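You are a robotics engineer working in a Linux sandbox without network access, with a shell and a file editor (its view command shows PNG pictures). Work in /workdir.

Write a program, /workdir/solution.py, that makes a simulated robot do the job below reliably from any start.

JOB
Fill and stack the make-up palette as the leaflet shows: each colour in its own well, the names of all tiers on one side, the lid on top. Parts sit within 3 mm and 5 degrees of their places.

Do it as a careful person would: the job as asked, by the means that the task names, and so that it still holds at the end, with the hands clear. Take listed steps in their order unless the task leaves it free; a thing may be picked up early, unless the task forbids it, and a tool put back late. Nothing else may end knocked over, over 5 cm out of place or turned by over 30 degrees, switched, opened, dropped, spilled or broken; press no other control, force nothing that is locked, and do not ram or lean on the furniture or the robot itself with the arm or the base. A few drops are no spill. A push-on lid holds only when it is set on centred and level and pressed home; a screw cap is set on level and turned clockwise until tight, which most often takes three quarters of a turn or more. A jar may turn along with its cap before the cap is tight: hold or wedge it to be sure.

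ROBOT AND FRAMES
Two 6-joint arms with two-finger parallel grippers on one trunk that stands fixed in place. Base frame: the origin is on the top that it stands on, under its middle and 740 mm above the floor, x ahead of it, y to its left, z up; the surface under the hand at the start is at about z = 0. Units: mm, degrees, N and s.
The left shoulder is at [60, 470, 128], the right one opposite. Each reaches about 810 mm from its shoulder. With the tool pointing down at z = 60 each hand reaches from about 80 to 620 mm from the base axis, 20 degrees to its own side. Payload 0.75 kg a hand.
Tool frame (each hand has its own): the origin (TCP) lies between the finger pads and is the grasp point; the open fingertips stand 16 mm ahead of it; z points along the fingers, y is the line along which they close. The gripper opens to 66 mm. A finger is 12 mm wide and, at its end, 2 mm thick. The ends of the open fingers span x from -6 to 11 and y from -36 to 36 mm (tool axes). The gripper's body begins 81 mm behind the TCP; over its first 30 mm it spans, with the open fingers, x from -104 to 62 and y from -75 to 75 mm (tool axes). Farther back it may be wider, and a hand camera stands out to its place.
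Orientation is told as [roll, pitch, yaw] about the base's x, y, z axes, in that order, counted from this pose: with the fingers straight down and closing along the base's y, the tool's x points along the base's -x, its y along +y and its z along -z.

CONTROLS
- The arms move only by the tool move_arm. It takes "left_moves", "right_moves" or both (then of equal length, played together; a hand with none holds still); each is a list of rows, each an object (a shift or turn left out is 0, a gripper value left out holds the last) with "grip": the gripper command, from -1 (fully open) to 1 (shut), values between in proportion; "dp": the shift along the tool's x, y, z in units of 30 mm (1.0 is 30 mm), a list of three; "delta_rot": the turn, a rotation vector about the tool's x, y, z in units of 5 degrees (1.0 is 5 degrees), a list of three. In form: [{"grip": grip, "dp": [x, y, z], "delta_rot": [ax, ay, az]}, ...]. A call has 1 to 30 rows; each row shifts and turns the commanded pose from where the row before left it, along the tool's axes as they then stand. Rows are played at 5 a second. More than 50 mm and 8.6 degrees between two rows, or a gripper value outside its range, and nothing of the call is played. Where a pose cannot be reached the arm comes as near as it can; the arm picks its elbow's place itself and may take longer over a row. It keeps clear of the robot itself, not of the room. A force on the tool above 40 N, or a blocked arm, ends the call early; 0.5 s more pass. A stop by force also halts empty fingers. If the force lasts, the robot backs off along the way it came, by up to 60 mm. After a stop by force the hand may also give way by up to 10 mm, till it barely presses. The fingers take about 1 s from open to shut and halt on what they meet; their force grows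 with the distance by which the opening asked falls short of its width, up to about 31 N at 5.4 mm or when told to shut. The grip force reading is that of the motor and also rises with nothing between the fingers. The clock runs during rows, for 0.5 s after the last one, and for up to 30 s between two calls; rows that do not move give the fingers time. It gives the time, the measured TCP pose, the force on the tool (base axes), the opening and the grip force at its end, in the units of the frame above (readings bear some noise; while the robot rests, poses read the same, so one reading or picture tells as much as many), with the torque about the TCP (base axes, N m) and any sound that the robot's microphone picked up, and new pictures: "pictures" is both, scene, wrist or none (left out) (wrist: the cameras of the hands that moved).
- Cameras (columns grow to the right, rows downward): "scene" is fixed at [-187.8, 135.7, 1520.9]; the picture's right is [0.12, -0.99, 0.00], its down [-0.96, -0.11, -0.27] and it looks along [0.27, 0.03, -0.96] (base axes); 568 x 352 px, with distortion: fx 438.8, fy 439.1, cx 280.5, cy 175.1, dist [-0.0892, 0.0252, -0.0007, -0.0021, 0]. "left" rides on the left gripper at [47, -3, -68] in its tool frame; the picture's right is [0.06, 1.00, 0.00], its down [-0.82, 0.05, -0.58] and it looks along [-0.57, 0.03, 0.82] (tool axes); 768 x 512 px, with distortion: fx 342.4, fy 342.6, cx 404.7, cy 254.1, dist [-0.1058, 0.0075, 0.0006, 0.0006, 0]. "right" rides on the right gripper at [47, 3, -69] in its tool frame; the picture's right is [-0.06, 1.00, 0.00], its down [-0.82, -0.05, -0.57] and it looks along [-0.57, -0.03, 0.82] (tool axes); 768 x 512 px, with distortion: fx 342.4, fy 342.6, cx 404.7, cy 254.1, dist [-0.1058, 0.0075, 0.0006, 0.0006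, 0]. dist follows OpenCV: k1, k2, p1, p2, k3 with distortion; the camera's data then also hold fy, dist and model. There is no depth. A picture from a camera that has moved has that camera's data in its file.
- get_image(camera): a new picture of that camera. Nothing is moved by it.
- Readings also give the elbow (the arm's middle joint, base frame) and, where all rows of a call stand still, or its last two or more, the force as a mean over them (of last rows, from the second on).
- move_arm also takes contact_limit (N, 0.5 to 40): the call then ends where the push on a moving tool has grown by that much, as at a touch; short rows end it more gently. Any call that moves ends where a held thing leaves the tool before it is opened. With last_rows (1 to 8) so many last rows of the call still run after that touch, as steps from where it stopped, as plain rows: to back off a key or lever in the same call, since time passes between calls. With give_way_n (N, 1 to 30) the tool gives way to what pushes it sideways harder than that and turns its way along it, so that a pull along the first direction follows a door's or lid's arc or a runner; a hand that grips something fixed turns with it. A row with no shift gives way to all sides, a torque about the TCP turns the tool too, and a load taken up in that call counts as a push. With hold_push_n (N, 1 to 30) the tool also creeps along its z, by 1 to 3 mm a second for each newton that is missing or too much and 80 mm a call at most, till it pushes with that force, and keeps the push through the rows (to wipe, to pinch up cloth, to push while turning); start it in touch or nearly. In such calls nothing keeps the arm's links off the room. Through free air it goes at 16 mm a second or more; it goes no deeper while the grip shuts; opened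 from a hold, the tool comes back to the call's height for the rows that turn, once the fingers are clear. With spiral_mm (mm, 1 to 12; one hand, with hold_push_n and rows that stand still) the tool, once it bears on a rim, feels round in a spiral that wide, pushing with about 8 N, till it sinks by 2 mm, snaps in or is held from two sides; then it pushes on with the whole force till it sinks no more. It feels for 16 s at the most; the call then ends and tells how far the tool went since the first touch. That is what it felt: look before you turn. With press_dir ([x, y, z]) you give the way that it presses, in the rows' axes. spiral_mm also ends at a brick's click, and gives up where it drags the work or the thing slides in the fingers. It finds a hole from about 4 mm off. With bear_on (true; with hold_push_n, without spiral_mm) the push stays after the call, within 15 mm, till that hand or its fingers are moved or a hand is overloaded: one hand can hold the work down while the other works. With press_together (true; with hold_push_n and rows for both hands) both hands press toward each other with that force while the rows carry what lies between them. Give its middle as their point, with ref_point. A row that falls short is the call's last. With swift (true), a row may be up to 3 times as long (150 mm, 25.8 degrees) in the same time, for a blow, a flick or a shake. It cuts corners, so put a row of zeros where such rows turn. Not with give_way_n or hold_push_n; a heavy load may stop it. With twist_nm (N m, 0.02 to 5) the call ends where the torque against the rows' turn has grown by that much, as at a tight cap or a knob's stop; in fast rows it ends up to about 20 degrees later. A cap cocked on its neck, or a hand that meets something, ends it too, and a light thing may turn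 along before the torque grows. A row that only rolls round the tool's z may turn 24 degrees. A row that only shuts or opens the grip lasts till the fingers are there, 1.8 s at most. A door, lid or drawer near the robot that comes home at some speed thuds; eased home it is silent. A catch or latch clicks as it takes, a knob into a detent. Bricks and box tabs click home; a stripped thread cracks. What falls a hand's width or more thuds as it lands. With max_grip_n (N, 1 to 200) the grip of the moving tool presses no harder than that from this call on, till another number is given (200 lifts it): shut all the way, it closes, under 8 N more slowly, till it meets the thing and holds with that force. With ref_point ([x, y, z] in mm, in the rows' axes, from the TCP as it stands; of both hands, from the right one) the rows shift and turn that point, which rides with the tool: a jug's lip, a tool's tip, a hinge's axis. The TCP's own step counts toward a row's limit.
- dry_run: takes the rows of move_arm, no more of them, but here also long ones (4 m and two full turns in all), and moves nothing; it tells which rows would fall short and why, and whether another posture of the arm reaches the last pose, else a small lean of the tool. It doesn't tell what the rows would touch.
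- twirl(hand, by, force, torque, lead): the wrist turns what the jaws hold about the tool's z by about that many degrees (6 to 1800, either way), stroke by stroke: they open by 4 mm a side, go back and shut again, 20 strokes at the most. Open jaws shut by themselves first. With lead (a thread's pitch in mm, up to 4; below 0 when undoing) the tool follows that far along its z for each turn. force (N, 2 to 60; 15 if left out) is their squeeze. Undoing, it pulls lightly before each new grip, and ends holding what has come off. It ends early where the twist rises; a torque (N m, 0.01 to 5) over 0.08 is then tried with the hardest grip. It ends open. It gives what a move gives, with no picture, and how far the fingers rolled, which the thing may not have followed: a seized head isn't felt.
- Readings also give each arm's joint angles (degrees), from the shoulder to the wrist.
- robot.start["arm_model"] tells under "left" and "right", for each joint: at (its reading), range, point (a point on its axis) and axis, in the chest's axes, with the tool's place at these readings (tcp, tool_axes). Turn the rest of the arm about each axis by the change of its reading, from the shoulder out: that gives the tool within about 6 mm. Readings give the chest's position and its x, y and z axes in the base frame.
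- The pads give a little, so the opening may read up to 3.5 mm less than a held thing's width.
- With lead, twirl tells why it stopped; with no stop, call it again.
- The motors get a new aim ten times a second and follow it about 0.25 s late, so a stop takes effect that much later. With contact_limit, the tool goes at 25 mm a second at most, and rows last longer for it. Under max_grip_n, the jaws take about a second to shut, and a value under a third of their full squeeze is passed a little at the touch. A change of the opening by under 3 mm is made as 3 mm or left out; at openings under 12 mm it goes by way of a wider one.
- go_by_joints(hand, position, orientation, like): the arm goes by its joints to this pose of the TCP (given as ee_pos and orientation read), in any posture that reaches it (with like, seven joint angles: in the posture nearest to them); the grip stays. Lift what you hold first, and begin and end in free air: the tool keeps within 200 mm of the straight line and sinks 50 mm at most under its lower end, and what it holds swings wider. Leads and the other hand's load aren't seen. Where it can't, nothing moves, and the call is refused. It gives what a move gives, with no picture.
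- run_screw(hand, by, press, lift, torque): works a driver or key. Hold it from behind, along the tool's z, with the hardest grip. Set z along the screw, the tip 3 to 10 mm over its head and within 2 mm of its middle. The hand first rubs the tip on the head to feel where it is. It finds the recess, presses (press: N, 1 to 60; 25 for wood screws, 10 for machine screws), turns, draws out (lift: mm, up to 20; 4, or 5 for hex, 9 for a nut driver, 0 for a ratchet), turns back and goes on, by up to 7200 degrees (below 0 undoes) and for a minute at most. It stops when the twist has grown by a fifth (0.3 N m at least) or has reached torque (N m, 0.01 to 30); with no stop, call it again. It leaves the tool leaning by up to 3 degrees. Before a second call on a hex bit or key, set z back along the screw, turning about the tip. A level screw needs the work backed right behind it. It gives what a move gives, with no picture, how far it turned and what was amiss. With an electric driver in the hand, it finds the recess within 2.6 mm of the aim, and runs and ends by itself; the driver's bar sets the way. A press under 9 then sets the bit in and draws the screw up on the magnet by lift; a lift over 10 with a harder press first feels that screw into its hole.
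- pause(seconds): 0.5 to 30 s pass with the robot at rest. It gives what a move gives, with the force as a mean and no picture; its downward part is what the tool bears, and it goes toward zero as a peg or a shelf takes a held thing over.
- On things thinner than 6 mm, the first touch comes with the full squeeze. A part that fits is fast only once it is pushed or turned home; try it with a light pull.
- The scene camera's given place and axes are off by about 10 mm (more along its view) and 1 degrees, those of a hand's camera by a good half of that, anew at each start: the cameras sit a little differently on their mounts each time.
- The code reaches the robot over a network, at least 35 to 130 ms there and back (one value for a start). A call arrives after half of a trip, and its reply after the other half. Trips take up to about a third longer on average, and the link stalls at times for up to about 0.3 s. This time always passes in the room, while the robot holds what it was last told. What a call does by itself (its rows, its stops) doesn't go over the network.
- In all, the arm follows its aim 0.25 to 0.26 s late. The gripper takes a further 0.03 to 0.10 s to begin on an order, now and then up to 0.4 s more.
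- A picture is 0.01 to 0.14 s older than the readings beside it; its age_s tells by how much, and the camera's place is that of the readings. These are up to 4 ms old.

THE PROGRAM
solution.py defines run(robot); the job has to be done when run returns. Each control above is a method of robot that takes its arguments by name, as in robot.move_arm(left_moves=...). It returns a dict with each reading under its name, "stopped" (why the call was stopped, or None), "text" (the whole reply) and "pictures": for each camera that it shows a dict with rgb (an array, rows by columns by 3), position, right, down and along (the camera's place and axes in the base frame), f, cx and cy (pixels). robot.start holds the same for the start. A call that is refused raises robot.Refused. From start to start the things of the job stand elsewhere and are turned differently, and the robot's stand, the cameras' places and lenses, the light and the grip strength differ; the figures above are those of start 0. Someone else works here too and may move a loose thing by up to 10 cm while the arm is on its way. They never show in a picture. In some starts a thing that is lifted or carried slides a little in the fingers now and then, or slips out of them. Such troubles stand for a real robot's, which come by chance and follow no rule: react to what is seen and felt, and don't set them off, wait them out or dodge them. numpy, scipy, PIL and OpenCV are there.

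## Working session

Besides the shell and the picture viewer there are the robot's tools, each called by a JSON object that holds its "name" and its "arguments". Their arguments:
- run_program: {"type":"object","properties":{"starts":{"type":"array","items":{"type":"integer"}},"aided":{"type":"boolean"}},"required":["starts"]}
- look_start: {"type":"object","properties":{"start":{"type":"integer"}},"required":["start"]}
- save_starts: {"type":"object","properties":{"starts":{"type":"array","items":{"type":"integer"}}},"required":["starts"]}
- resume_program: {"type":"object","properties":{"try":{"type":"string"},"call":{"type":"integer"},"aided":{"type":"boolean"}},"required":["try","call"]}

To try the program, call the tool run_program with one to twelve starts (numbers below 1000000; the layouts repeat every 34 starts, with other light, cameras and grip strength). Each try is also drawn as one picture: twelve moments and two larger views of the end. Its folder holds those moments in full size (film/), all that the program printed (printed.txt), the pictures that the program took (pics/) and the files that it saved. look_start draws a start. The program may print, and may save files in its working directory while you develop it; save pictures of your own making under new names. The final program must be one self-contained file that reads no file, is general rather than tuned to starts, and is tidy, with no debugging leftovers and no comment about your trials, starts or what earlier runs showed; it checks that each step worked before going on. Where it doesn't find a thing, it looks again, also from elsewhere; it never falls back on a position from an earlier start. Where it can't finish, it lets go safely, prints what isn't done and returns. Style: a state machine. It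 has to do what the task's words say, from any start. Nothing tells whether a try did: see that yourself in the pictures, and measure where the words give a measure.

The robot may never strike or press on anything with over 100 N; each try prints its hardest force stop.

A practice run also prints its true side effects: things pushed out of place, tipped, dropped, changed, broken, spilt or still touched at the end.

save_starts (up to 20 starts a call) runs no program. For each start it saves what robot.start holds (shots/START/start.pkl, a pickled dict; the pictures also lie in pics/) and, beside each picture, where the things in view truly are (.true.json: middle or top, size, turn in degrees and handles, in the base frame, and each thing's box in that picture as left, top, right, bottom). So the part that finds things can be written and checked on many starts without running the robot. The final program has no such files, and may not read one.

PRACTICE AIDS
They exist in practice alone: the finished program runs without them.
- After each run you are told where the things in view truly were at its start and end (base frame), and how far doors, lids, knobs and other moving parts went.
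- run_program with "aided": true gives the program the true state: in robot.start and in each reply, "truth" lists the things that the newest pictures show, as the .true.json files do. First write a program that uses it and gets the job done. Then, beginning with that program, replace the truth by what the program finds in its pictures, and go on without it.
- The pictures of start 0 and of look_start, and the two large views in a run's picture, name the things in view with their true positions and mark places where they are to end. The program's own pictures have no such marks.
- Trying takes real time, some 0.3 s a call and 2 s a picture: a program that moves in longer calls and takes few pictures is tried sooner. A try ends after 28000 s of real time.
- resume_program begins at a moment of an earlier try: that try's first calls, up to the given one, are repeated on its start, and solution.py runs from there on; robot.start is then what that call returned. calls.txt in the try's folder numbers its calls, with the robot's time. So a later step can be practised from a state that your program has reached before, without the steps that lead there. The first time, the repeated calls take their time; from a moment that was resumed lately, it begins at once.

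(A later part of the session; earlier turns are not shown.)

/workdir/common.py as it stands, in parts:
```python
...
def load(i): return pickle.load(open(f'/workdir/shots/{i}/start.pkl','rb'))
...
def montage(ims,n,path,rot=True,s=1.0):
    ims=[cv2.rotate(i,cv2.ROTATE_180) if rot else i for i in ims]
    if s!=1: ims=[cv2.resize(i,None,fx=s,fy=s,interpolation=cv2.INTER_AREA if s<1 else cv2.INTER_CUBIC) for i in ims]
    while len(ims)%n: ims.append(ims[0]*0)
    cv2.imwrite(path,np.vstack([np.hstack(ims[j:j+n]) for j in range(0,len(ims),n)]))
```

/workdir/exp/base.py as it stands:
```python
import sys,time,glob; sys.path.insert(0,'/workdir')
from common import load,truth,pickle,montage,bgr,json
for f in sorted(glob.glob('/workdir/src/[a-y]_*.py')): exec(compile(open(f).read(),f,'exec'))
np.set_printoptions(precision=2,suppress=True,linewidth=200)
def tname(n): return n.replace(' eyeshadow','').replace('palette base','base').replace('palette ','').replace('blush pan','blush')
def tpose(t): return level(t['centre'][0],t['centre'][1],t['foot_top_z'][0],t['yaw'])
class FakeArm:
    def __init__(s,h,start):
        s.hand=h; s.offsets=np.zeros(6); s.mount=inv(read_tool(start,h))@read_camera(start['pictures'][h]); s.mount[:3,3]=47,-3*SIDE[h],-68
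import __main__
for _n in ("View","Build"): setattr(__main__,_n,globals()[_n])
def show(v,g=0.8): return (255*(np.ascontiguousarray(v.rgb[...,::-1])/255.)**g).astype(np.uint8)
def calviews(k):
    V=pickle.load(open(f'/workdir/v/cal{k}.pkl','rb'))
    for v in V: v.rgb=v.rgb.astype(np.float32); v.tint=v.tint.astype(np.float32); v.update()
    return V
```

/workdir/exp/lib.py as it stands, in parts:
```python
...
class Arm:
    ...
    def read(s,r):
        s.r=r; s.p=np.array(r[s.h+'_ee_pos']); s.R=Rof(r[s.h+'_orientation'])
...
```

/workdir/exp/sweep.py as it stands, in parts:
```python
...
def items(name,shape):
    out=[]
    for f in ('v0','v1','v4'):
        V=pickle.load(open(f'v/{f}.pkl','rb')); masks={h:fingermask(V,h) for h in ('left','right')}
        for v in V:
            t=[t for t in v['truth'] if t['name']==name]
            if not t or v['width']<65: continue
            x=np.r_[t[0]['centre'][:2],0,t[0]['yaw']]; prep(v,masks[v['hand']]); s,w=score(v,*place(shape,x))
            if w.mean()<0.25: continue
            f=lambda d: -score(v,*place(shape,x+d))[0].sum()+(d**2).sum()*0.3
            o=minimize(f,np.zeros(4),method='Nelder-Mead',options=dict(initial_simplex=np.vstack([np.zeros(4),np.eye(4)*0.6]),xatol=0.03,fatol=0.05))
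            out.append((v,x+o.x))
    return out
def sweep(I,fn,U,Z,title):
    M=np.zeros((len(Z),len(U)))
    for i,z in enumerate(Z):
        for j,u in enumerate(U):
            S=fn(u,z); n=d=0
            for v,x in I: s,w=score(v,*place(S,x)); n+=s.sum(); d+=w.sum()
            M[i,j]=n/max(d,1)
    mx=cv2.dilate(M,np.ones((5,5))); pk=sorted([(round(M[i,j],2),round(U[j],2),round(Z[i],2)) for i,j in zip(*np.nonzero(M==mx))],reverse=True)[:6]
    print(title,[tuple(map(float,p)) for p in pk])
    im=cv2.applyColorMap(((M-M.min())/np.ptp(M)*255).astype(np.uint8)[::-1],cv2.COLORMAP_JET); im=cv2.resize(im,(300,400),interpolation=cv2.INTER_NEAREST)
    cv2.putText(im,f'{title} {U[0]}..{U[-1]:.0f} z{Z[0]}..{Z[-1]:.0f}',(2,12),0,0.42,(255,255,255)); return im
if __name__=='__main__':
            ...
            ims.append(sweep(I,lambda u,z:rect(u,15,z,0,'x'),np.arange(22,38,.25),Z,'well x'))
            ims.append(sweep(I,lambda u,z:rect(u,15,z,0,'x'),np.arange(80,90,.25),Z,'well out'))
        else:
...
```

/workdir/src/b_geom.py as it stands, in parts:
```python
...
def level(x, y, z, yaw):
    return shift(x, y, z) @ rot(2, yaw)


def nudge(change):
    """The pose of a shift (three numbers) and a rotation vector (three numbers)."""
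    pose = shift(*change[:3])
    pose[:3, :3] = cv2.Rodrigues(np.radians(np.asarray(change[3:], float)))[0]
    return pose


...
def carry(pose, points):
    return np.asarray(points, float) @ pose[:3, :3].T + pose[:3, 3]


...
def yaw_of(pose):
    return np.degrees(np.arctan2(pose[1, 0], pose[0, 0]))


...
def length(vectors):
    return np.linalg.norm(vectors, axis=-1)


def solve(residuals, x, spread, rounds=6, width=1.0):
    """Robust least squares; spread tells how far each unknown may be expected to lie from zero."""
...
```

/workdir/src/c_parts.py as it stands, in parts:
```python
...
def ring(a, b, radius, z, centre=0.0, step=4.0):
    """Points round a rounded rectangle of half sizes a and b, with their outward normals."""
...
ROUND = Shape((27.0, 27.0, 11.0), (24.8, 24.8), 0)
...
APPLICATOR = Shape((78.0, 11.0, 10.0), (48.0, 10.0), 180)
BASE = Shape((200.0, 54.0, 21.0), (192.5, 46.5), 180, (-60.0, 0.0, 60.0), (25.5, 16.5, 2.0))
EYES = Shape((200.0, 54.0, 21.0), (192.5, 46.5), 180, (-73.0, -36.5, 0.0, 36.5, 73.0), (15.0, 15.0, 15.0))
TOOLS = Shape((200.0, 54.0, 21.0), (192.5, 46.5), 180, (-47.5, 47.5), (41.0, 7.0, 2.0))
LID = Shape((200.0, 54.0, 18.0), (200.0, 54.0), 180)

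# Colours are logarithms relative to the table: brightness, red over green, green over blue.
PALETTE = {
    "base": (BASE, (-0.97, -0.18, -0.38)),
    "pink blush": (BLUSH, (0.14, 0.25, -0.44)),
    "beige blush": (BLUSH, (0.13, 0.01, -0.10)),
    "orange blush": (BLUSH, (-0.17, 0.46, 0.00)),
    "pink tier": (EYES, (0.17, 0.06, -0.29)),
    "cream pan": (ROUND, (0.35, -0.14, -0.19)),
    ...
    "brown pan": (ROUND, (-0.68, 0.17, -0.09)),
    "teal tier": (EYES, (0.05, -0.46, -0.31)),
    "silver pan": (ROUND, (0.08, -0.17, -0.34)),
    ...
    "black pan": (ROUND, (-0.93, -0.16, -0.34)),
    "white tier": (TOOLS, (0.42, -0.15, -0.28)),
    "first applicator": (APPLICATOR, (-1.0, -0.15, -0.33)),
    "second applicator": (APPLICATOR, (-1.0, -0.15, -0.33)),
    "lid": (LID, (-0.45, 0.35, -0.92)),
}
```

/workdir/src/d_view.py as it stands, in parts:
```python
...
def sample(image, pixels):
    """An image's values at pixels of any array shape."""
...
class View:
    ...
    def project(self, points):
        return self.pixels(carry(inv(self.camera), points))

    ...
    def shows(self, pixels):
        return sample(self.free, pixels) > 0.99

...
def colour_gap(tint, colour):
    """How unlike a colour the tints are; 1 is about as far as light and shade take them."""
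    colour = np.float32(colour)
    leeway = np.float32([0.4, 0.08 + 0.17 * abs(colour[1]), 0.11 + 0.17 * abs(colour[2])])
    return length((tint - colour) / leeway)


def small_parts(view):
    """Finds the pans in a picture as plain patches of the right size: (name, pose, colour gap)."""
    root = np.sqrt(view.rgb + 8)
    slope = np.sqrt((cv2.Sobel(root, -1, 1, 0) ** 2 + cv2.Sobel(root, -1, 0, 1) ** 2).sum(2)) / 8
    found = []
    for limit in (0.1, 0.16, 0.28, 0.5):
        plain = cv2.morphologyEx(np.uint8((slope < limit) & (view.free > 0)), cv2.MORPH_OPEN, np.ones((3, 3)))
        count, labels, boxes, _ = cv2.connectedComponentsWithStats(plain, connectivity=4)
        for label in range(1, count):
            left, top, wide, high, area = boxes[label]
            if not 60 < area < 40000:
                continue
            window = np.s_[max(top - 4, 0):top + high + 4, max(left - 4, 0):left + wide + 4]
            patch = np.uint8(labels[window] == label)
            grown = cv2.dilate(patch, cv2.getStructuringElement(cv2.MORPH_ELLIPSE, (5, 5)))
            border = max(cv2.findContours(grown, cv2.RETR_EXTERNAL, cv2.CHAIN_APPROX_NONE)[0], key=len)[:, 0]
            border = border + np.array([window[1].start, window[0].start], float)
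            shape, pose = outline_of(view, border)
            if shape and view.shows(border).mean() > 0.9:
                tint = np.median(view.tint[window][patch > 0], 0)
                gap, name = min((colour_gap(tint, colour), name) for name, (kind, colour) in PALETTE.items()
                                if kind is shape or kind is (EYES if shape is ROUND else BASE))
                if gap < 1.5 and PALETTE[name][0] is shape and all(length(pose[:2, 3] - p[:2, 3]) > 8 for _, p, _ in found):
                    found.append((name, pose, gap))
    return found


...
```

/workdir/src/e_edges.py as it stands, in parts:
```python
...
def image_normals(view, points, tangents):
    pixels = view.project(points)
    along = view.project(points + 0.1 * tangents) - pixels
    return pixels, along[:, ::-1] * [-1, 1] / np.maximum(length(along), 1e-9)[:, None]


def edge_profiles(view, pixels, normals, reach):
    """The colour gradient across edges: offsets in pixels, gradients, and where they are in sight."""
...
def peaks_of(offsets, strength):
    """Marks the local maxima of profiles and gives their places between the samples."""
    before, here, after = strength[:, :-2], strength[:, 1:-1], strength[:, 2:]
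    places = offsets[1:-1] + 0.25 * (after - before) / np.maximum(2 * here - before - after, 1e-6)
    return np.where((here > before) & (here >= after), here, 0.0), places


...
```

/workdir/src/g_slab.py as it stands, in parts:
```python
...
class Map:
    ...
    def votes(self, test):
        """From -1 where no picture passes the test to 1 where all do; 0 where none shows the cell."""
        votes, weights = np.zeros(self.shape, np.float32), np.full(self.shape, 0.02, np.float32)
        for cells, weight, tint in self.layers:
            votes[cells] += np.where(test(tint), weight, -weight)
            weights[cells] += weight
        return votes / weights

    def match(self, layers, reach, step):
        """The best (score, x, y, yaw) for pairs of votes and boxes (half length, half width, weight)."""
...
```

View /workdir/v/a.png

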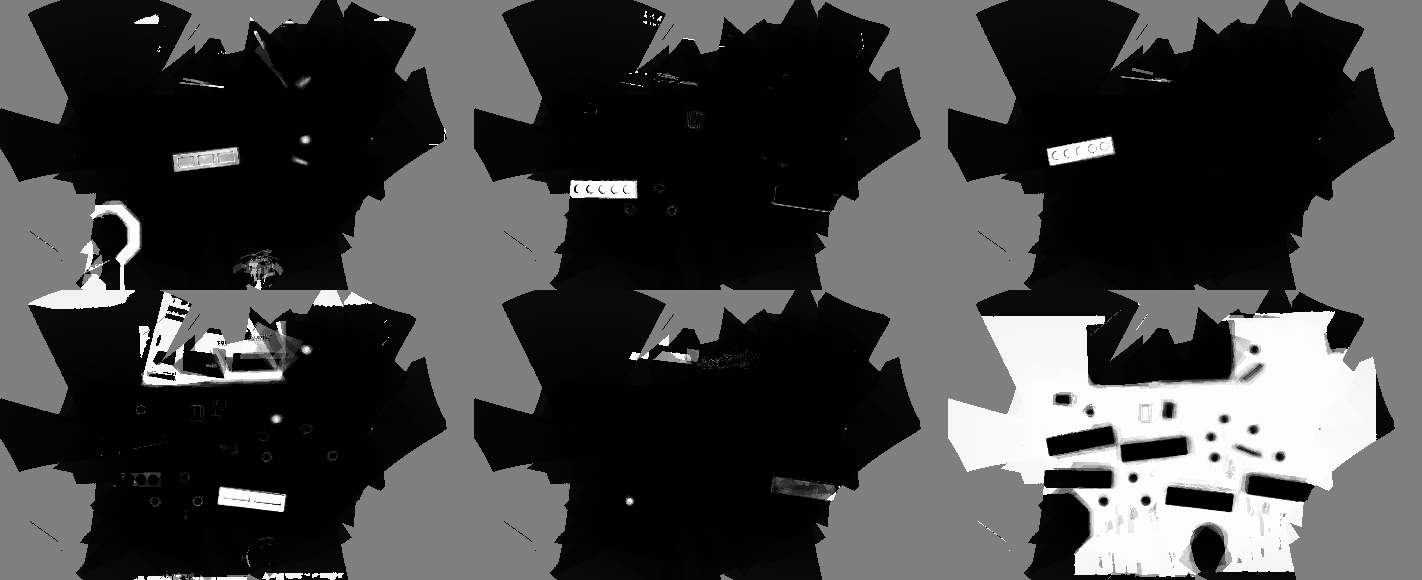

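```bash
cd /workdir; cat > exp/t8.py <<'E'
from base import *
out=pickle.load(open('/workdir/v/slabs.pkl','rb'))
for k in range(3):
    V=calviews(k); M=Map(V[::2] if k else V[10:],20)
    if k==1: out[1,'lid']=M.match([(M.votes(lambda t:(t[...,2]<-0.5)&(t[...,1]>-0.1)),((0,0),(99,26),0.5)),(M.votes(is_wood),((103, 30), (112, 39),0.5))],120,3); print(out[1,'lid'])
    for n in ('base','pink tier','teal tier','white tier','lid'):
        b=out[k,n]; P=carry(level(b[1],b[2],20,b[3]),np.stack(np.broadcast_arrays(np.arange(-90,91,4.)[None],np.arange(-18,19,4.)[:,None],0),-1).reshape(-1,3))
        T=np.vstack([sample(v.tint,v.project(P)[v.shows(v.project(P))]) for v in (V if k else V[10:]) if length(P[0]-v.camera[:3,3])<2.2*v.camera[2,3]])
        T=T[np.argsort(T[:,0])]; print(k,n,*[np.median(T[int(len(T)*a):int(len(T)*b)],0) for a,b in ((.02,.1),(.2,.4),(.5,.7),(.8,.9),(.93,.98))])
pickle.dump(out,open('/workdir/v/slabs.pkl','wb'))
E
cd exp; python t8.py
```

```text
0 base [-1.82 -0.15 -0.37] [-1.14 -0.15 -0.35] [-0.96 -0.16 -0.36] [-0.74 -0.17 -0.36] [-0.46 -0.17 -0.35]
0 pink tier [-0.39  0.16 -0.24] [ 0.12  0.04 -0.26] [ 0.24 -0.02 -0.27] [ 0.31 -0.04 -0.25] [ 0.34 -0.05 -0.25]
0 teal tier [-0.47 -0.49 -0.29] [-0.08 -0.45 -0.29] [ 0.06 -0.44 -0.29] [ 0.16 -0.44 -0.3 ] [ 0.24 -0.37 -0.29]
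0 white tier [-0.18 -0.11 -0.2 ] [ 0.08 -0.12 -0.22] [ 0.3  -0.16 -0.25] [ 0.4  -0.21 -0.29] [ 0.43 -0.19 -0.28]
0 lid [-0.49  0.24 -0.79] [-0.36  0.27 -0.82] [-0.25  0.26 -0.82] [-0.16  0.25 -0.83] [-0.07  0.08 -0.58]
(0.7989775538444519, np.float64(180.0), np.float64(-217.0), np.int64(81))
1 base [-1.49 -0.16 -0.37] [-1.12 -0.16 -0.36] [-0.88 -0.17 -0.35] [-0.42 -0.17 -0.35] [-0.15 -0.17 -0.35]
1 pink tier [-0.28  0.12 -0.25] [ 0.09  0.06 -0.26] [ 0.2   0.02 -0.26] [ 0.27 -0.   -0.26] [ 0.34 -0.05 -0.28]
1 teal tier [-0.37 -0.49 -0.28] [-0.02 -0.45 -0.29] [ 0.09 -0.44 -0.29] [ 0.2  -0.41 -0.29] [ 0.25 -0.37 -0.29]
1 white tier [-0.08 -0.12 -0.22] [ 0.36 -0.19 -0.27] [ 0.42 -0.19 -0.28] [ 0.46 -0.2  -0.29] [ 0.49 -0.21 -0.28]
1 lid [-0.22  0.28 -0.85] [-0.16  0.23 -0.79] [-0.06  0.14 -0.69] [ 0.11  0.01 -0.54] [ 0.16  0.   -0.53]
2 base [-1.39 -0.15 -0.36] [-0.77 -0.17 -0.35] [-0.48 -0.17 -0.36] [-0.17 -0.18 -0.36] [-0.06 -0.18 -0.36]
2 pink tier [-0.27  0.11 -0.26] [ 0.09  0.06 -0.28] [ 0.22  0.03 -0.28] [ 0.3  -0.02 -0.28] [ 0.35 -0.07 -0.29]
2 teal tier [-0.3 -0.5 -0.3] [-0.01 -0.46 -0.3 ] [ 0.1  -0.44 -0.3 ] [ 0.14 -0.44 -0.3 ] [ 0.18 -0.43 -0.29]
2 white tier [-0.18 -0.11 -0.21] [ 0.38 -0.17 -0.27] [ 0.45 -0.19 -0.29] [ 0.5 -0.2 -0.3] [ 0.54 -0.19 -0.3 ]
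2 lid [-0.39  0.27 -0.83] [-0.29  0.27 -0.84] [-0.19  0.25 -0.81] [-0.04  0.05 -0.58] [ 0.1  -0.   -0.51]
```

```bash
cd /workdir; python - <<'E'
s=open('src/c_parts.py').read()
s=s.replace('''"base": (BASE, (-0.97, -0.18, -0.38))''','''"base": (BASE, ((-1.5, -0.16, -0.37), (-0.4, -0.17, -0.35)))''')
s=s.replace('''(EYES, (0.17, 0.06, -0.29))''','''(EYES, ((-0.2, 0.13, -0.26), (0.3, -0.02, -0.27)))''')
s=s.replace('''(EYES, (0.05, -0.46, -0.31))''','''(EYES, ((-0.25, -0.49, -0.29), (0.2, -0.41, -0.29)))''')
s=s.replace('''(TOOLS, (0.42, -0.15, -0.28))''','''(TOOLS, ((0.2, -0.14, -0.24), (0.5, -0.2, -0.29)))''')
s=s.replace('''(LID, (-0.45, 0.35, -0.92))''','''(LID, ((-0.4, 0.28, -0.85), (0.13, 0.0, -0.53)))''')
s=s.replace("green over blue.\n","green over blue.\n# The glossy parts range from one colour in the shade to another in glare.\n")
open('src/c_parts.py','w').write(s)
s=open('src/d_view.py').read()
a=s.index("    colour = np.float32(colour)"); b=s.index("def small_parts")
s=s[:a]+'''    shade, glare = np.float32(colour).reshape(-1, 3)[[0, -1]]
    leeway = np.float32([0.4, 0.08, 0.11]) + np.float32([0, 0.17, 0.17]) * np.abs(shade + glare) / 2
    gap, span = (tint - shade) / leeway, (glare - shade) / leeway
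    return length(gap - np.clip(gap @ span / (span @ span + 1e-6), 0, 1)[..., None] * span)


'''+s[b:]
open('src/d_view.py','w').write(s)
E
cat > exp/t9.py <<'E'
from base import *
from scipy.optimize import minimize
out=pickle.load(open('/workdir/v/slabs.pkl','rb'))
def grad(v,P,N):
    px,n=image_normals(v,P,np.cross([0,0,1],N)); a,b=sample(v.rgb,px+.5*n),sample(v.rgb,px-.5*n)
    ok=v.shows(px); return length(a-b)/np.sqrt((a+b).mean(1)/2+20)*ok,ok
def model(sh):
    R=[ring(100,27,3,18 if sh is not LID else 18)]
    if sh is not LID: R+=[ring(96.5,23.5,2,21)]+[ring(*sh.well,20.5,c) for c in sh.wells]
    return np.vstack([r[0] for r in R]),np.vstack([r[1] for r in R])
I={}
for k in range(3):
    V=calviews(k)
    for n in ('base','pink tier','teal tier','white tier','lid'):
        b=out[k,n]; sh=PALETTE[n][0]; P,N=model(sh); x=np.array([b[1],b[2],b[3]],float)
        W=[v for v in (V if k else V[8:]) if length(v.camera[:3,3]-[x[0],x[1],20])<330 and v.shows(v.project(carry(level(x[0],x[1],0,x[2]),P))).mean()>0.3]
        def f(x):
            T=level(x[0],x[1],0,x[2]); return -sum(np.sqrt(grad(v,carry(T,P),N@T[:3,:3].T)[0]+.02).sum() for v in W[:12])
        if not W: continue
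        best=min((minimize(f,x+d,method='Nelder-Mead',options=dict(initial_simplex=x+d+np.vstack([np.zeros(3),np.diag([1.5,1.5,1])]),xatol=.03,fatol=.05)) for d in ([0,0,0],[2,2,0],[-2,-2,0],[2,-2,0],[-2,2,0])),key=lambda o:o.fun)
        T=level(best.x[0],best.x[1],0,best.x[2]); print(k,n,len(W),best.x,best.x-x); I[k,n]=(T,[V.index(v) for v in W])
pickle.dump(I,open('/workdir/v/slabs2.pkl','wb'))
E
cat > exp/t10.py <<'E'
from base import *
I=pickle.load(open('/workdir/v/slabs2.pkl','rb')); VV=[calviews(k) for k in range(3)]
def section(names,lines,U,Z,title):
    """lines(u,z)-> (n,m,3) points and normals for all u"""
    acc=np.zeros((len(Z),len(U))); cnt=acc*0+1e-6
    for (k,n),(T,idx) in I.items():
        if n not in names: continue
        for j in idx:
            v=VV[k][j]; cam=carry(inv(T),v.camera[:3,3])
            for P0,N in lines:
                P=P0[None,None]+U[None,:,None,None]*N+Z[:,None,None,None]*[0,0,1]; d=length(cam-P0-N*U.mean()-[0,0,20]); use=d<DMAX
                if not use.any(): continue
                P=P[:,:,use]; Pw=carry(T,P); px,nn=image_normals(v,Pw.reshape(-1,3),np.broadcast_to(np.cross([0,0,1],N[use])@T[:3,:3].T,P.shape).reshape(-1,3))
                a,b=sample(v.rgb,px+.5*nn),sample(v.rgb,px-.5*nn); ok=v.shows(px).reshape(P.shape[:3]).all((0,1))
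                g=(length(a-b)/np.sqrt((a+b).mean(1)/2+20)).reshape(P.shape[:3])[:,:,ok]
                if ok.any(): g=g/(g.max((0,1))+.1); acc+=np.sqrt(g+.02).sum(2); cnt+=ok.sum()
    M=acc/cnt; mx=cv2.dilate(M,np.ones((5,5))); pk=sorted([(round(float(M[i,j]),2),round(float(U[j]),2),round(float(Z[i]),2)) for i,j in zip(*np.nonzero(M==mx))],reverse=True)[:4]; print(title,int(cnt.max()),pk)
    im=cv2.applyColorMap(((M-M.min())/(np.ptp(M)+1e-9)*255).astype(np.uint8)[::-1],cv2.COLORMAP_JET); im=cv2.resize(im,(300,360),interpolation=cv2.INTER_NEAREST)
    cv2.putText(im,f'{title} {U[0]}..{U[-1]:.0f} z{Z[0]}..{Z[-1]:.0f}',(2,12),0,0.42,(255,255,255)); return im
def straight(ax,ts,cs=(0,)):
    P=[];N=[]
    for c in cs:
        for s in (-1,1):
            for t in ts: p=np.zeros(3); p[1-ax]=t; p[0]+=c; n=np.zeros(3); n[ax]=s; P.append(p); N.append(n)
    return [(np.array(P),np.array(N))]
DMAX=230; Z=np.arange(11,23.1,.25); ims=[]; ar=lambda a,b:np.arange(a,b+.01,.25)
for names in (('pink tier','teal tier'),('base',),('white tier',),('lid',)):
    ims+=[section(names,straight(1,np.arange(-90,91,15)),ar(20,30),Z,names[0]+' side'),section(names,straight(0,np.arange(-18,19,6)),ar(93,103),Z,'end')]
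    if names[0]=='pink tier':
        a=np.radians(np.arange(0,360,22.5)); N=np.c_[np.cos(a),np.sin(a),0*a]
        ims+=[section(names,[(N*0+[c,0,0],N) for c in EYES.wells],ar(10,20),Z,'well'),section(names,straight(0,[-1,0,1]),ar(82,92),Z,'outer well end'),section(names,straight(0,[-1,0,1]),ar(53,63),Z,'outer well start')]
    elif names[0]=='base': ims+=[section(names,straight(1,np.arange(-20,21,10),BASE.wells),ar(11,21),Z,'well y'),section(names,straight(0,np.arange(-12,13,6)),ar(80,90),Z,'well out'),section(names,straight(0,np.arange(-12,13,6)),ar(20,40),Z,'well x')]
    elif names[0]=='white tier': ims+=[section(names,straight(1,np.arange(-35,36,10),TOOLS.wells),ar(2,12),Z,'well y'),section(names,straight(0,np.arange(-3,4,3)),ar(83,93),Z,'well out'),section(names,straight(0,np.arange(-3,4,3)),ar(2,12),Z,'well in')]
montage(ims,5,'/workdir/v/a.png',rot=False)
E
cd exp; time python t9.py; time python t10.py
```

```text
0 base 19 [328.89 146.83  89.66] [-1.11 -2.17 -0.34]
0 pink tier 10 [ 91.25 260.97  85.43] [-1.75  0.97  1.43]
0 teal tier 7 [465.77 581.38   7.19] [ 0.77  0.38 -1.81]
0 white tier 15 [288.82 -74.16 130.03] [ 0.82 -1.16  1.03]
0 lid 7 [ 358.59 -262.68   76.28] [ 1.59 -0.68  1.28]
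1 base 44 [299.84 162.39  96.86] [-0.16  1.39  0.86]
1 pink tier 14 [210.72 393.12  89.36] [ 0.72  4.12 -0.64]
1 teal tier 15 [326.23 383.92 101.  ] [ 2.23  0.92 -1.  ]
1 white tier 30 [149.07  24.75  82.83] [-0.93 -1.25 -1.17]
1 lid 21 [ 178.21 -219.84   81.67] [-1.79 -2.84  0.67]
2 base 31 [152.34 124.96 177.17] [-3.66 -0.04  0.17]
2 pink tier 25 [276.91 324.29  91.2 ] [ 0.91  1.29 -1.8 ]
2 teal tier 4 [423.78 486.99 171.44] [0.78 1.99 0.44]
2 white tier 7 [  89.16 -161.71  108.  ] [-0.84 -1.71 -0.  ]
2 lid 39 [ 313.09 -190.03  117.71] [-1.91 -0.03  0.71]
pink tier side 448 [(0.76, 23.75, 20.25), (0.73, 27.25, 16.0), (0.62, 25.75, 23.0), (0.57, 24.5, 17.25)]
end 227 [(0.81, 96.75, 20.75), (0.72, 100.0, 16.25), (0.48, 93.0, 11.0), (0.36, 101.75, 21.25)]
well 1454 [(0.81, 14.25, 20.0), (0.6, 13.75, 17.0), (0.55, 12.25, 23.0), (0.22, 20.0, 23.0)]
outer well end 102 [(0.82, 87.25, 19.5), (0.69, 86.0, 17.5), (0.56, 83.25, 22.75), (0.55, 92.0, 12.25)]
outer well start 107 [(0.69, 58.75, 20.25), (0.63, 53.25, 11.0), (0.63, 53.0, 13.5), (0.57, 59.75, 17.75)]
base side 506 [(0.73, 27.0, 16.25), (0.64, 23.75, 20.25), (0.59, 25.25, 23.0), (0.51, 25.25, 11.25)]
end 280 [(0.75, 100.0, 16.25), (0.69, 97.75, 19.5), (0.69, 97.25, 20.25), (0.69, 96.25, 20.75)]
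well y 587 [(0.7, 16.0, 20.25), (0.61, 16.75, 15.75), (0.59, 15.0, 17.0), (0.4, 20.5, 13.75)]
well out 195 [(0.79, 84.25, 20.25), (0.76, 85.25, 18.75), (0.66, 84.25, 16.5), (0.65, 83.5, 18.0)]
well x 210 [(0.71, 34.75, 19.75), (0.69, 34.5, 21.0), (0.66, 24.5, 20.25), (0.65, 25.25, 18.75)]
white tier side 216 [(0.71, 24.0, 20.75), (0.68, 27.25, 16.75), (0.57, 26.25, 18.5), (0.56, 26.0, 22.75)]
end 73 [(0.79, 100.25, 18.0), (0.65, 97.25, 22.75), (0.63, 96.75, 21.25), (0.61, 98.5, 21.0)]
well y 274 [(0.66, 6.75, 20.5), (0.56, 5.25, 18.5), (0.55, 5.0, 23.0), (0.53, 2.5, 23.0)]
well out 31 [(0.66, 88.0, 21.75), (0.56, 92.75, 11.75), (0.48, 85.0, 19.25), (0.47, 87.0, 17.5)]
well in 70 [(0.64, 6.0, 20.0), (0.51, 7.5, 17.5), (0.45, 9.5, 18.5), (0.44, 5.25, 16.25)]
lid side 405 [(0.71, 27.0, 17.5), (0.52, 29.0, 11.5), (0.27, 22.75, 15.0), (0.26, 20.5, 19.0)]
end 161 [(0.58, 100.25, 17.5), (0.56, 98.25, 20.0), (0.55, 97.5, 21.25), (0.54, 96.0, 23.0)]
real	0m18.524s
user	0m16.746s
sys	0m1.843s

real	0m8.270s
user	0m7.634s
sys	0m1.551s
```

View /workdir/v/a.png

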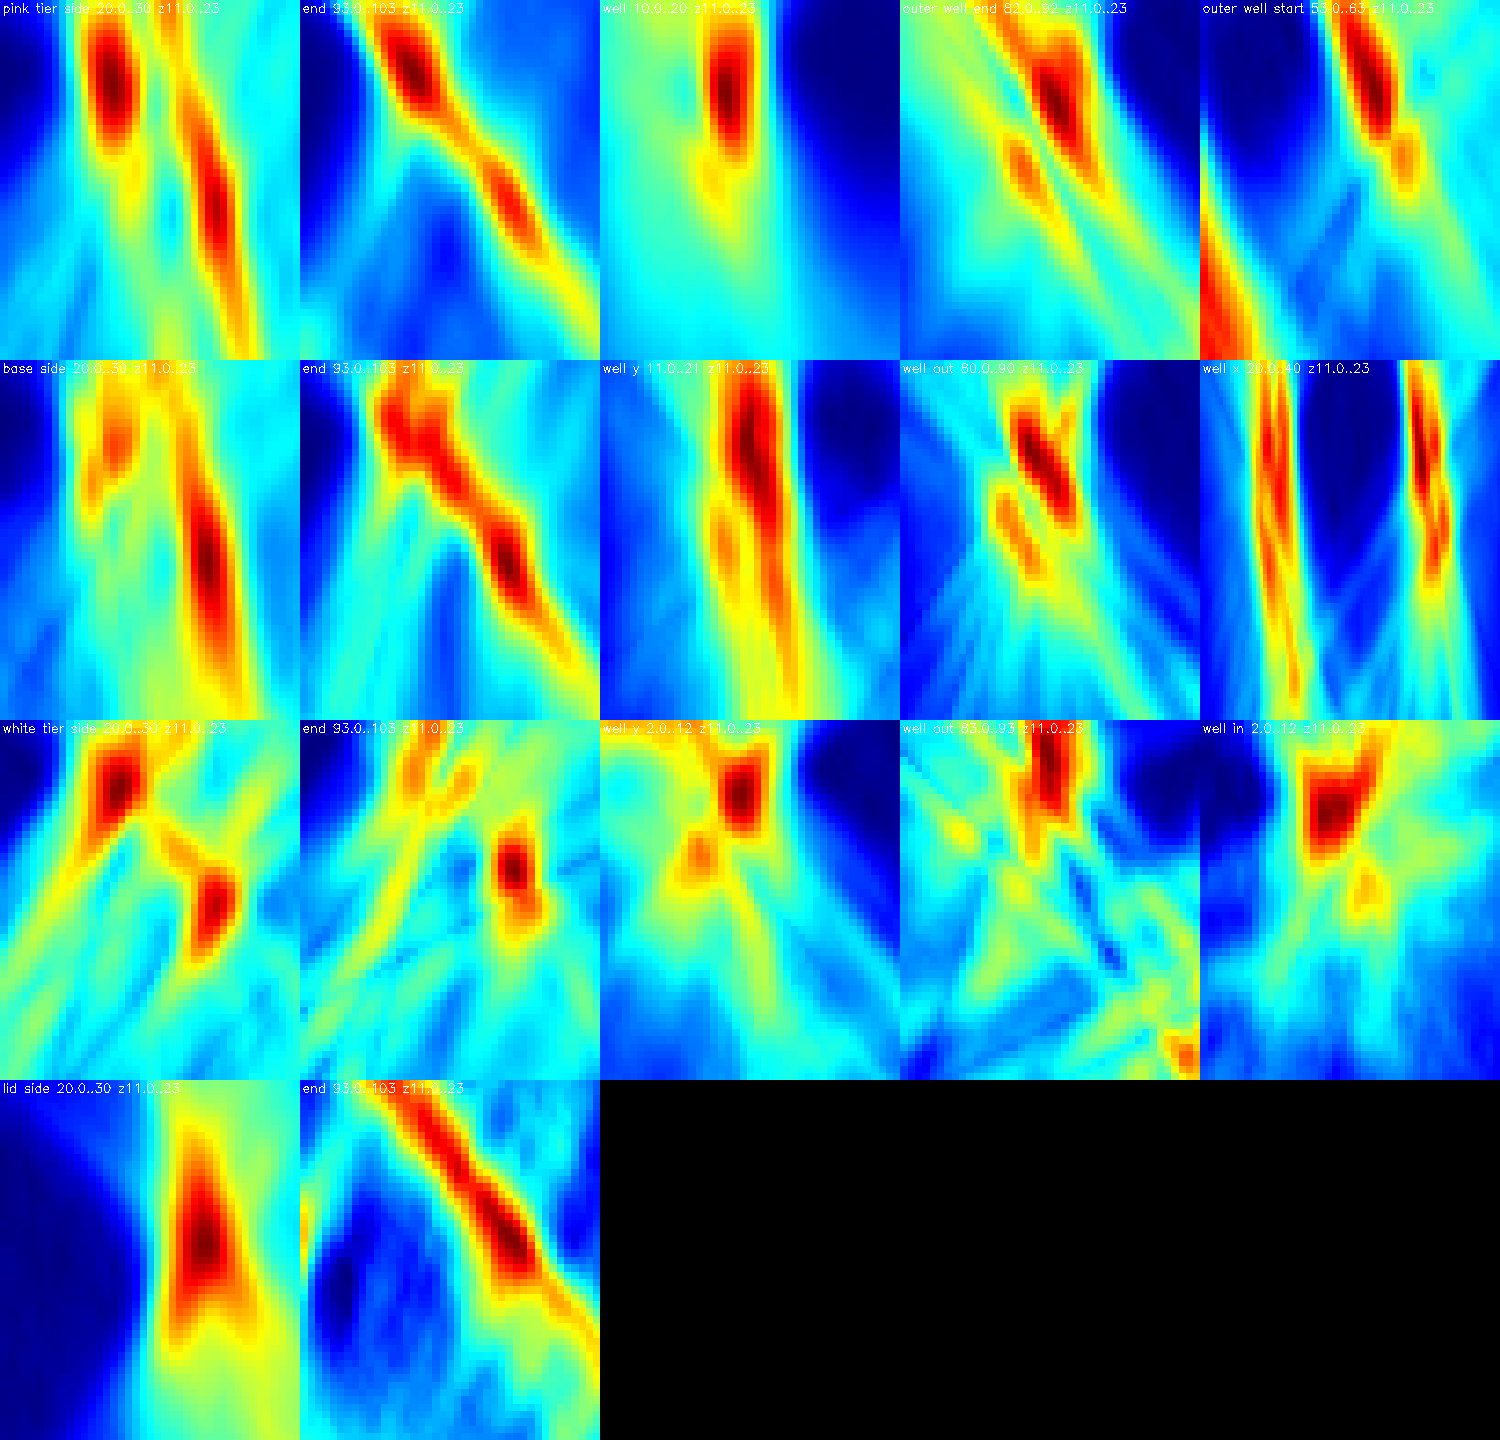

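```bash
cd /workdir; python - <<'E'
s=open('src/c_parts.py').read()
s=s.replace("(192.5, 46.5), 180, (-60.0, 0.0, 60.0), (25.5, 16.5, 2.0)","(193.6, 47.6), 180, (-60.0, 0.0, 60.0), (24.8, 15.8, 2.0)")
s=s.replace("(192.5, 46.5), 180, (-73.0, -36.5, 0.0, 36.5, 73.0), (15.0, 15.0, 15.0)","(193.6, 47.6), 180, (-73.0, -36.5, 0.0, 36.5, 73.0), (14.25, 14.25, 14.25)")
s=s.replace("(192.5, 46.5), 180, (-47.5, 47.5), (41.0, 7.0, 2.0)","(193.6, 47.6), 180, (-47.0, 47.0), (41.0, 6.7, 2.0)")
s+='''SHOULDER = 17.0                                 # height of the ledge on which the next tier rests
BEVEL = 0.6                                     # edges show this much lower than the faces beside them

'''
open('src/c_parts.py','w').write(s)
E
cat >> src/g_slab.py <<'E'

def slab_edges(shape, eye, filled):
    """The edges of a tier or the lid that can be seen from eye: points and outward normals."""
    def lean(points, normals):
        return ((eye - points) * normals).sum(1) / (eye[2] - points[:, 2])

    top = shape.size[2] - BEVEL
    edges = [ring(shape.face[0] / 2, shape.face[1] / 2, 2.0, top)]
    if shape.wells:
        ledge = ring(shape.size[0] / 2, shape.size[1] / 2, 3.0, SHOULDER - BEVEL)
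        step = ring(shape.face[0] / 2 + 0.3, shape.face[1] / 2 + 0.3, 2.0, SHOULDER - BEVEL)
        edges += [[a[lean(*ledge) > -0.75] for a in ledge], [a[lean(*step) > 0.25] for a in step]]
    for centre in set(shape.wells) - set(filled):
        floor = ring(*np.array(shape.well) - 0.3, SHOULDER, centre)
        edges += [ring(*shape.well, top - 0.2, centre), [a[lean(*floor) < -0.3] for a in floor]]
    return [np.vstack(arrays) for arrays in zip(*edges)]


def covered(view, pixels, shape, pose):
    """Which pixels a part covers."""
    a, b, height = np.array(shape.size) / [2, 2, 1] + [1, 1, 0.5]
    rim = ring(a, b, b if shape is ROUND else 1.0, 0)[0]
    hull = cv2.convexHull(np.int32(view.project(carry(pose, np.vstack([rim, rim + [0, 0, height]])))))
    return sample(cv2.fillConvexPoly(np.zeros_like(view.free), hull, 1), pixels) > 0


def fit_slab(views, shape, pose, reach=5.0, spread=(0.01, 0.01, 0.01), filled=(), screens=()):
    """Fits a tier or the lid to the edges in pictures.

    spread is the doubt in its height and its two tilts, filled are the wells in use, and screens
    are (shape, pose) of parts in front. Gives the pose, the share of edges found and the doubt left."""
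    prior = np.array([reach, reach, spread[0], spread[1], spread[2], reach / 1.5])
    change = np.zeros(6)
    for window in (reach, 1.0):
        slopes, profiles = [], []
        now = pose @ nudge(change)
        for view in views:
            points, outward = slab_edges(shape, carry(inv(now), view.camera[:3, 3]), filled)
            pixels, normals = image_normals(view, carry(now, points), np.cross([0, 0, 1], outward) @ now[:3, :3].T)
            use = view.shows(pixels)
            for screen in screens:
                use &= ~covered(view, pixels, *screen)
            slopes.append(np.transpose([((view.project(carry(now @ nudge(d), points)) - pixels) * normals).sum(1)[use] * 10
                                        for d in np.eye(6) / 10]))
            offsets, gradients, shown = edge_profiles(view, pixels[use], normals[use], np.ceil(window * 6))
            profiles.append(np.sqrt(np.minimum(length(gradients), 2.0) * shown + 0.03))
        slopes, profiles = np.vstack(slopes), np.vstack(profiles).astype(np.float32)
        if len(slopes) < 30:
            return pose, 0.0, np.full(6, np.inf)
        step = best_step(slopes, offsets, profiles, window)
        strength, places = peaks_of(offsets, profiles)
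        weight = np.maximum(strength - 0.35, 0)
        for blur in (1.5, 1.0, 0.8, 0.7, 0.7, 0.7):
            gaps = places - (slopes @ step)[:, None]
            pull = weight * np.exp(-0.5 * (gaps / blur) ** 2)
            trust = pull.sum(1) / (pull.sum(1) + 0.15)
            gap = (pull * gaps).sum(1) / (pull.sum(1) + 1e-9)
            information = (slopes.T * trust) @ slopes / 4 + np.diag(prior ** -2.0)
            step += np.linalg.solve(information, slopes.T @ (trust * gap) / 4 - (change + step) / prior ** 2)
        change += step
    return pose @ nudge(change), trust.mean(), np.sqrt(np.diag(np.linalg.inv(information)))


def best_step(slopes, offsets, profiles, window):
    """The level shift and turn, within a window, that lays the edges on the strongest gradients."""
    grid = np.linspace(-window, window, 2 * int(np.ceil(window / 0.5)) + 1)
    steps = np.array([(x, y, 0, 0, 0, turn * 0.7) for x in grid for y in grid for turn in grid])
    smooth = cv2.GaussianBlur(profiles, (7, 1), 1.2)
    places = np.clip(np.rint((steps @ slopes.T - offsets[0]) * 2), 0, len(offsets) - 1).astype(int)
    return steps[smooth[np.arange(len(slopes)), places].sum(1).argmax()]

E
cat > exp/t11.py <<'E'
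from base import *
I=pickle.load(open('/workdir/v/slabs2.pkl','rb')); VV=[calviews(k) for k in range(3)]; rng=np.random.default_rng(0); R={}; t0=time.time(); cnt=0
for (k,n),(T,idx) in I.items():
    sh=PALETTE[n][0]; W=[VV[k][j] for j in idx]
    T,q,d=fit_slab(W,sh,T,2.0); I[k,n]=T,idx
    for v in W:
        if length(v.camera[:3,3]-T[:3,3])>230: continue
        for z in (0.01,1.0):
            P,q,d=fit_slab([v],sh,T@level(*rng.uniform(-3,3,2),0,rng.uniform(-2,2)),spread=(z,.01,.01)); e=inv(T)@P; cnt+=1
            if d[0]<0.5: R.setdefault((n,z),[]).append([*e[:3,3],yaw_of(e),q,*d[[0,1,2,5]]])
print((time.time()-t0)/cnt)
for key,r in R.items():
    r=np.array(r); print(key,len(r),'med',np.median(r[:,:4],0),'abs50',np.median(abs(r[:,:4]),0),'max',abs(r[:,:4]).max(0),'q',np.percentile(r[:,4],[0,50]),'doubt',np.median(r[:,5:],0))
E
cd exp; time python t11.py
```

```text
0.028012860905040394
('base', 0.01) 26 med [ 0.13 -0.06 -0.   -0.01] abs50 [0.61 0.16 0.   0.1 ] max [1.38 0.69 0.   0.39] q [0.58 0.68] doubt [0.21 0.15 0.01 0.19]
('base', 1.0) 26 med [-0.08 -0.15 -0.89  0.04] abs50 [0.38 0.35 0.89 0.08] max [1.41 1.   1.44 0.39] q [0.62 0.72] doubt [0.26 0.18 0.41 0.2 ]
('pink tier', 0.01) 14 med [ 0.   -0.   -0.    0.05] abs50 [0.32 0.16 0.   0.07] max [0.91 0.61 0.   0.28] q [0.54 0.69] doubt [0.17 0.11 0.01 0.14]
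('pink tier', 1.0) 14 med [-0.18  0.03 -1.01  0.04] abs50 [0.3  0.19 1.01 0.05] max [0.62 1.08 1.46 0.29] q [0.6  0.74] doubt [0.19 0.14 0.36 0.14]
('teal tier', 0.01) 8 med [ 0.02  0.01 -0.    0.04] abs50 [0.18 0.09 0.   0.06] max [0.63 0.41 0.   0.28] q [0.62 0.72] doubt [0.14 0.12 0.01 0.13]
('teal tier', 1.0) 8 med [ 0.02  0.02 -0.43  0.05] abs50 [0.04 0.16 0.44 0.07] max [0.73 0.9  1.05 0.17] q [0.65 0.72] doubt [0.18 0.13 0.34 0.13]
('white tier', 0.01) 4 med [-0.01 -0.13 -0.   -0.39] abs50 [0.39 0.3  0.   0.39] max [0.7  0.41 0.   0.45] q [0.76 0.81] doubt [0.41 0.12 0.01 0.17]
('white tier', 1.0) 3 med [ 0.27 -0.37 -0.37 -0.34] abs50 [0.39 0.37 0.37 0.34] max [0.56 0.55 0.65 0.43] q [0.77 0.82] doubt [0.41 0.35 0.52 0.16]
('lid', 0.01) 7 med [-0.12 -0.   -0.   -0.13] abs50 [0.41 0.4  0.   0.13] max [5.42 0.72 0.   0.42] q [0.7  0.81] doubt [0.37 0.19 0.01 0.2 ]
('lid', 1.0) 6 med [-0.03  0.34 -0.08 -0.1 ] abs50 [0.64 0.5  0.51 0.1 ] max [5.3  0.81 1.26 0.29] q [0.81 0.85] doubt [0.4  0.26 0.58 0.2 ]
real	0m7.614s
user	0m10.008s
sys	0m1.849s
```

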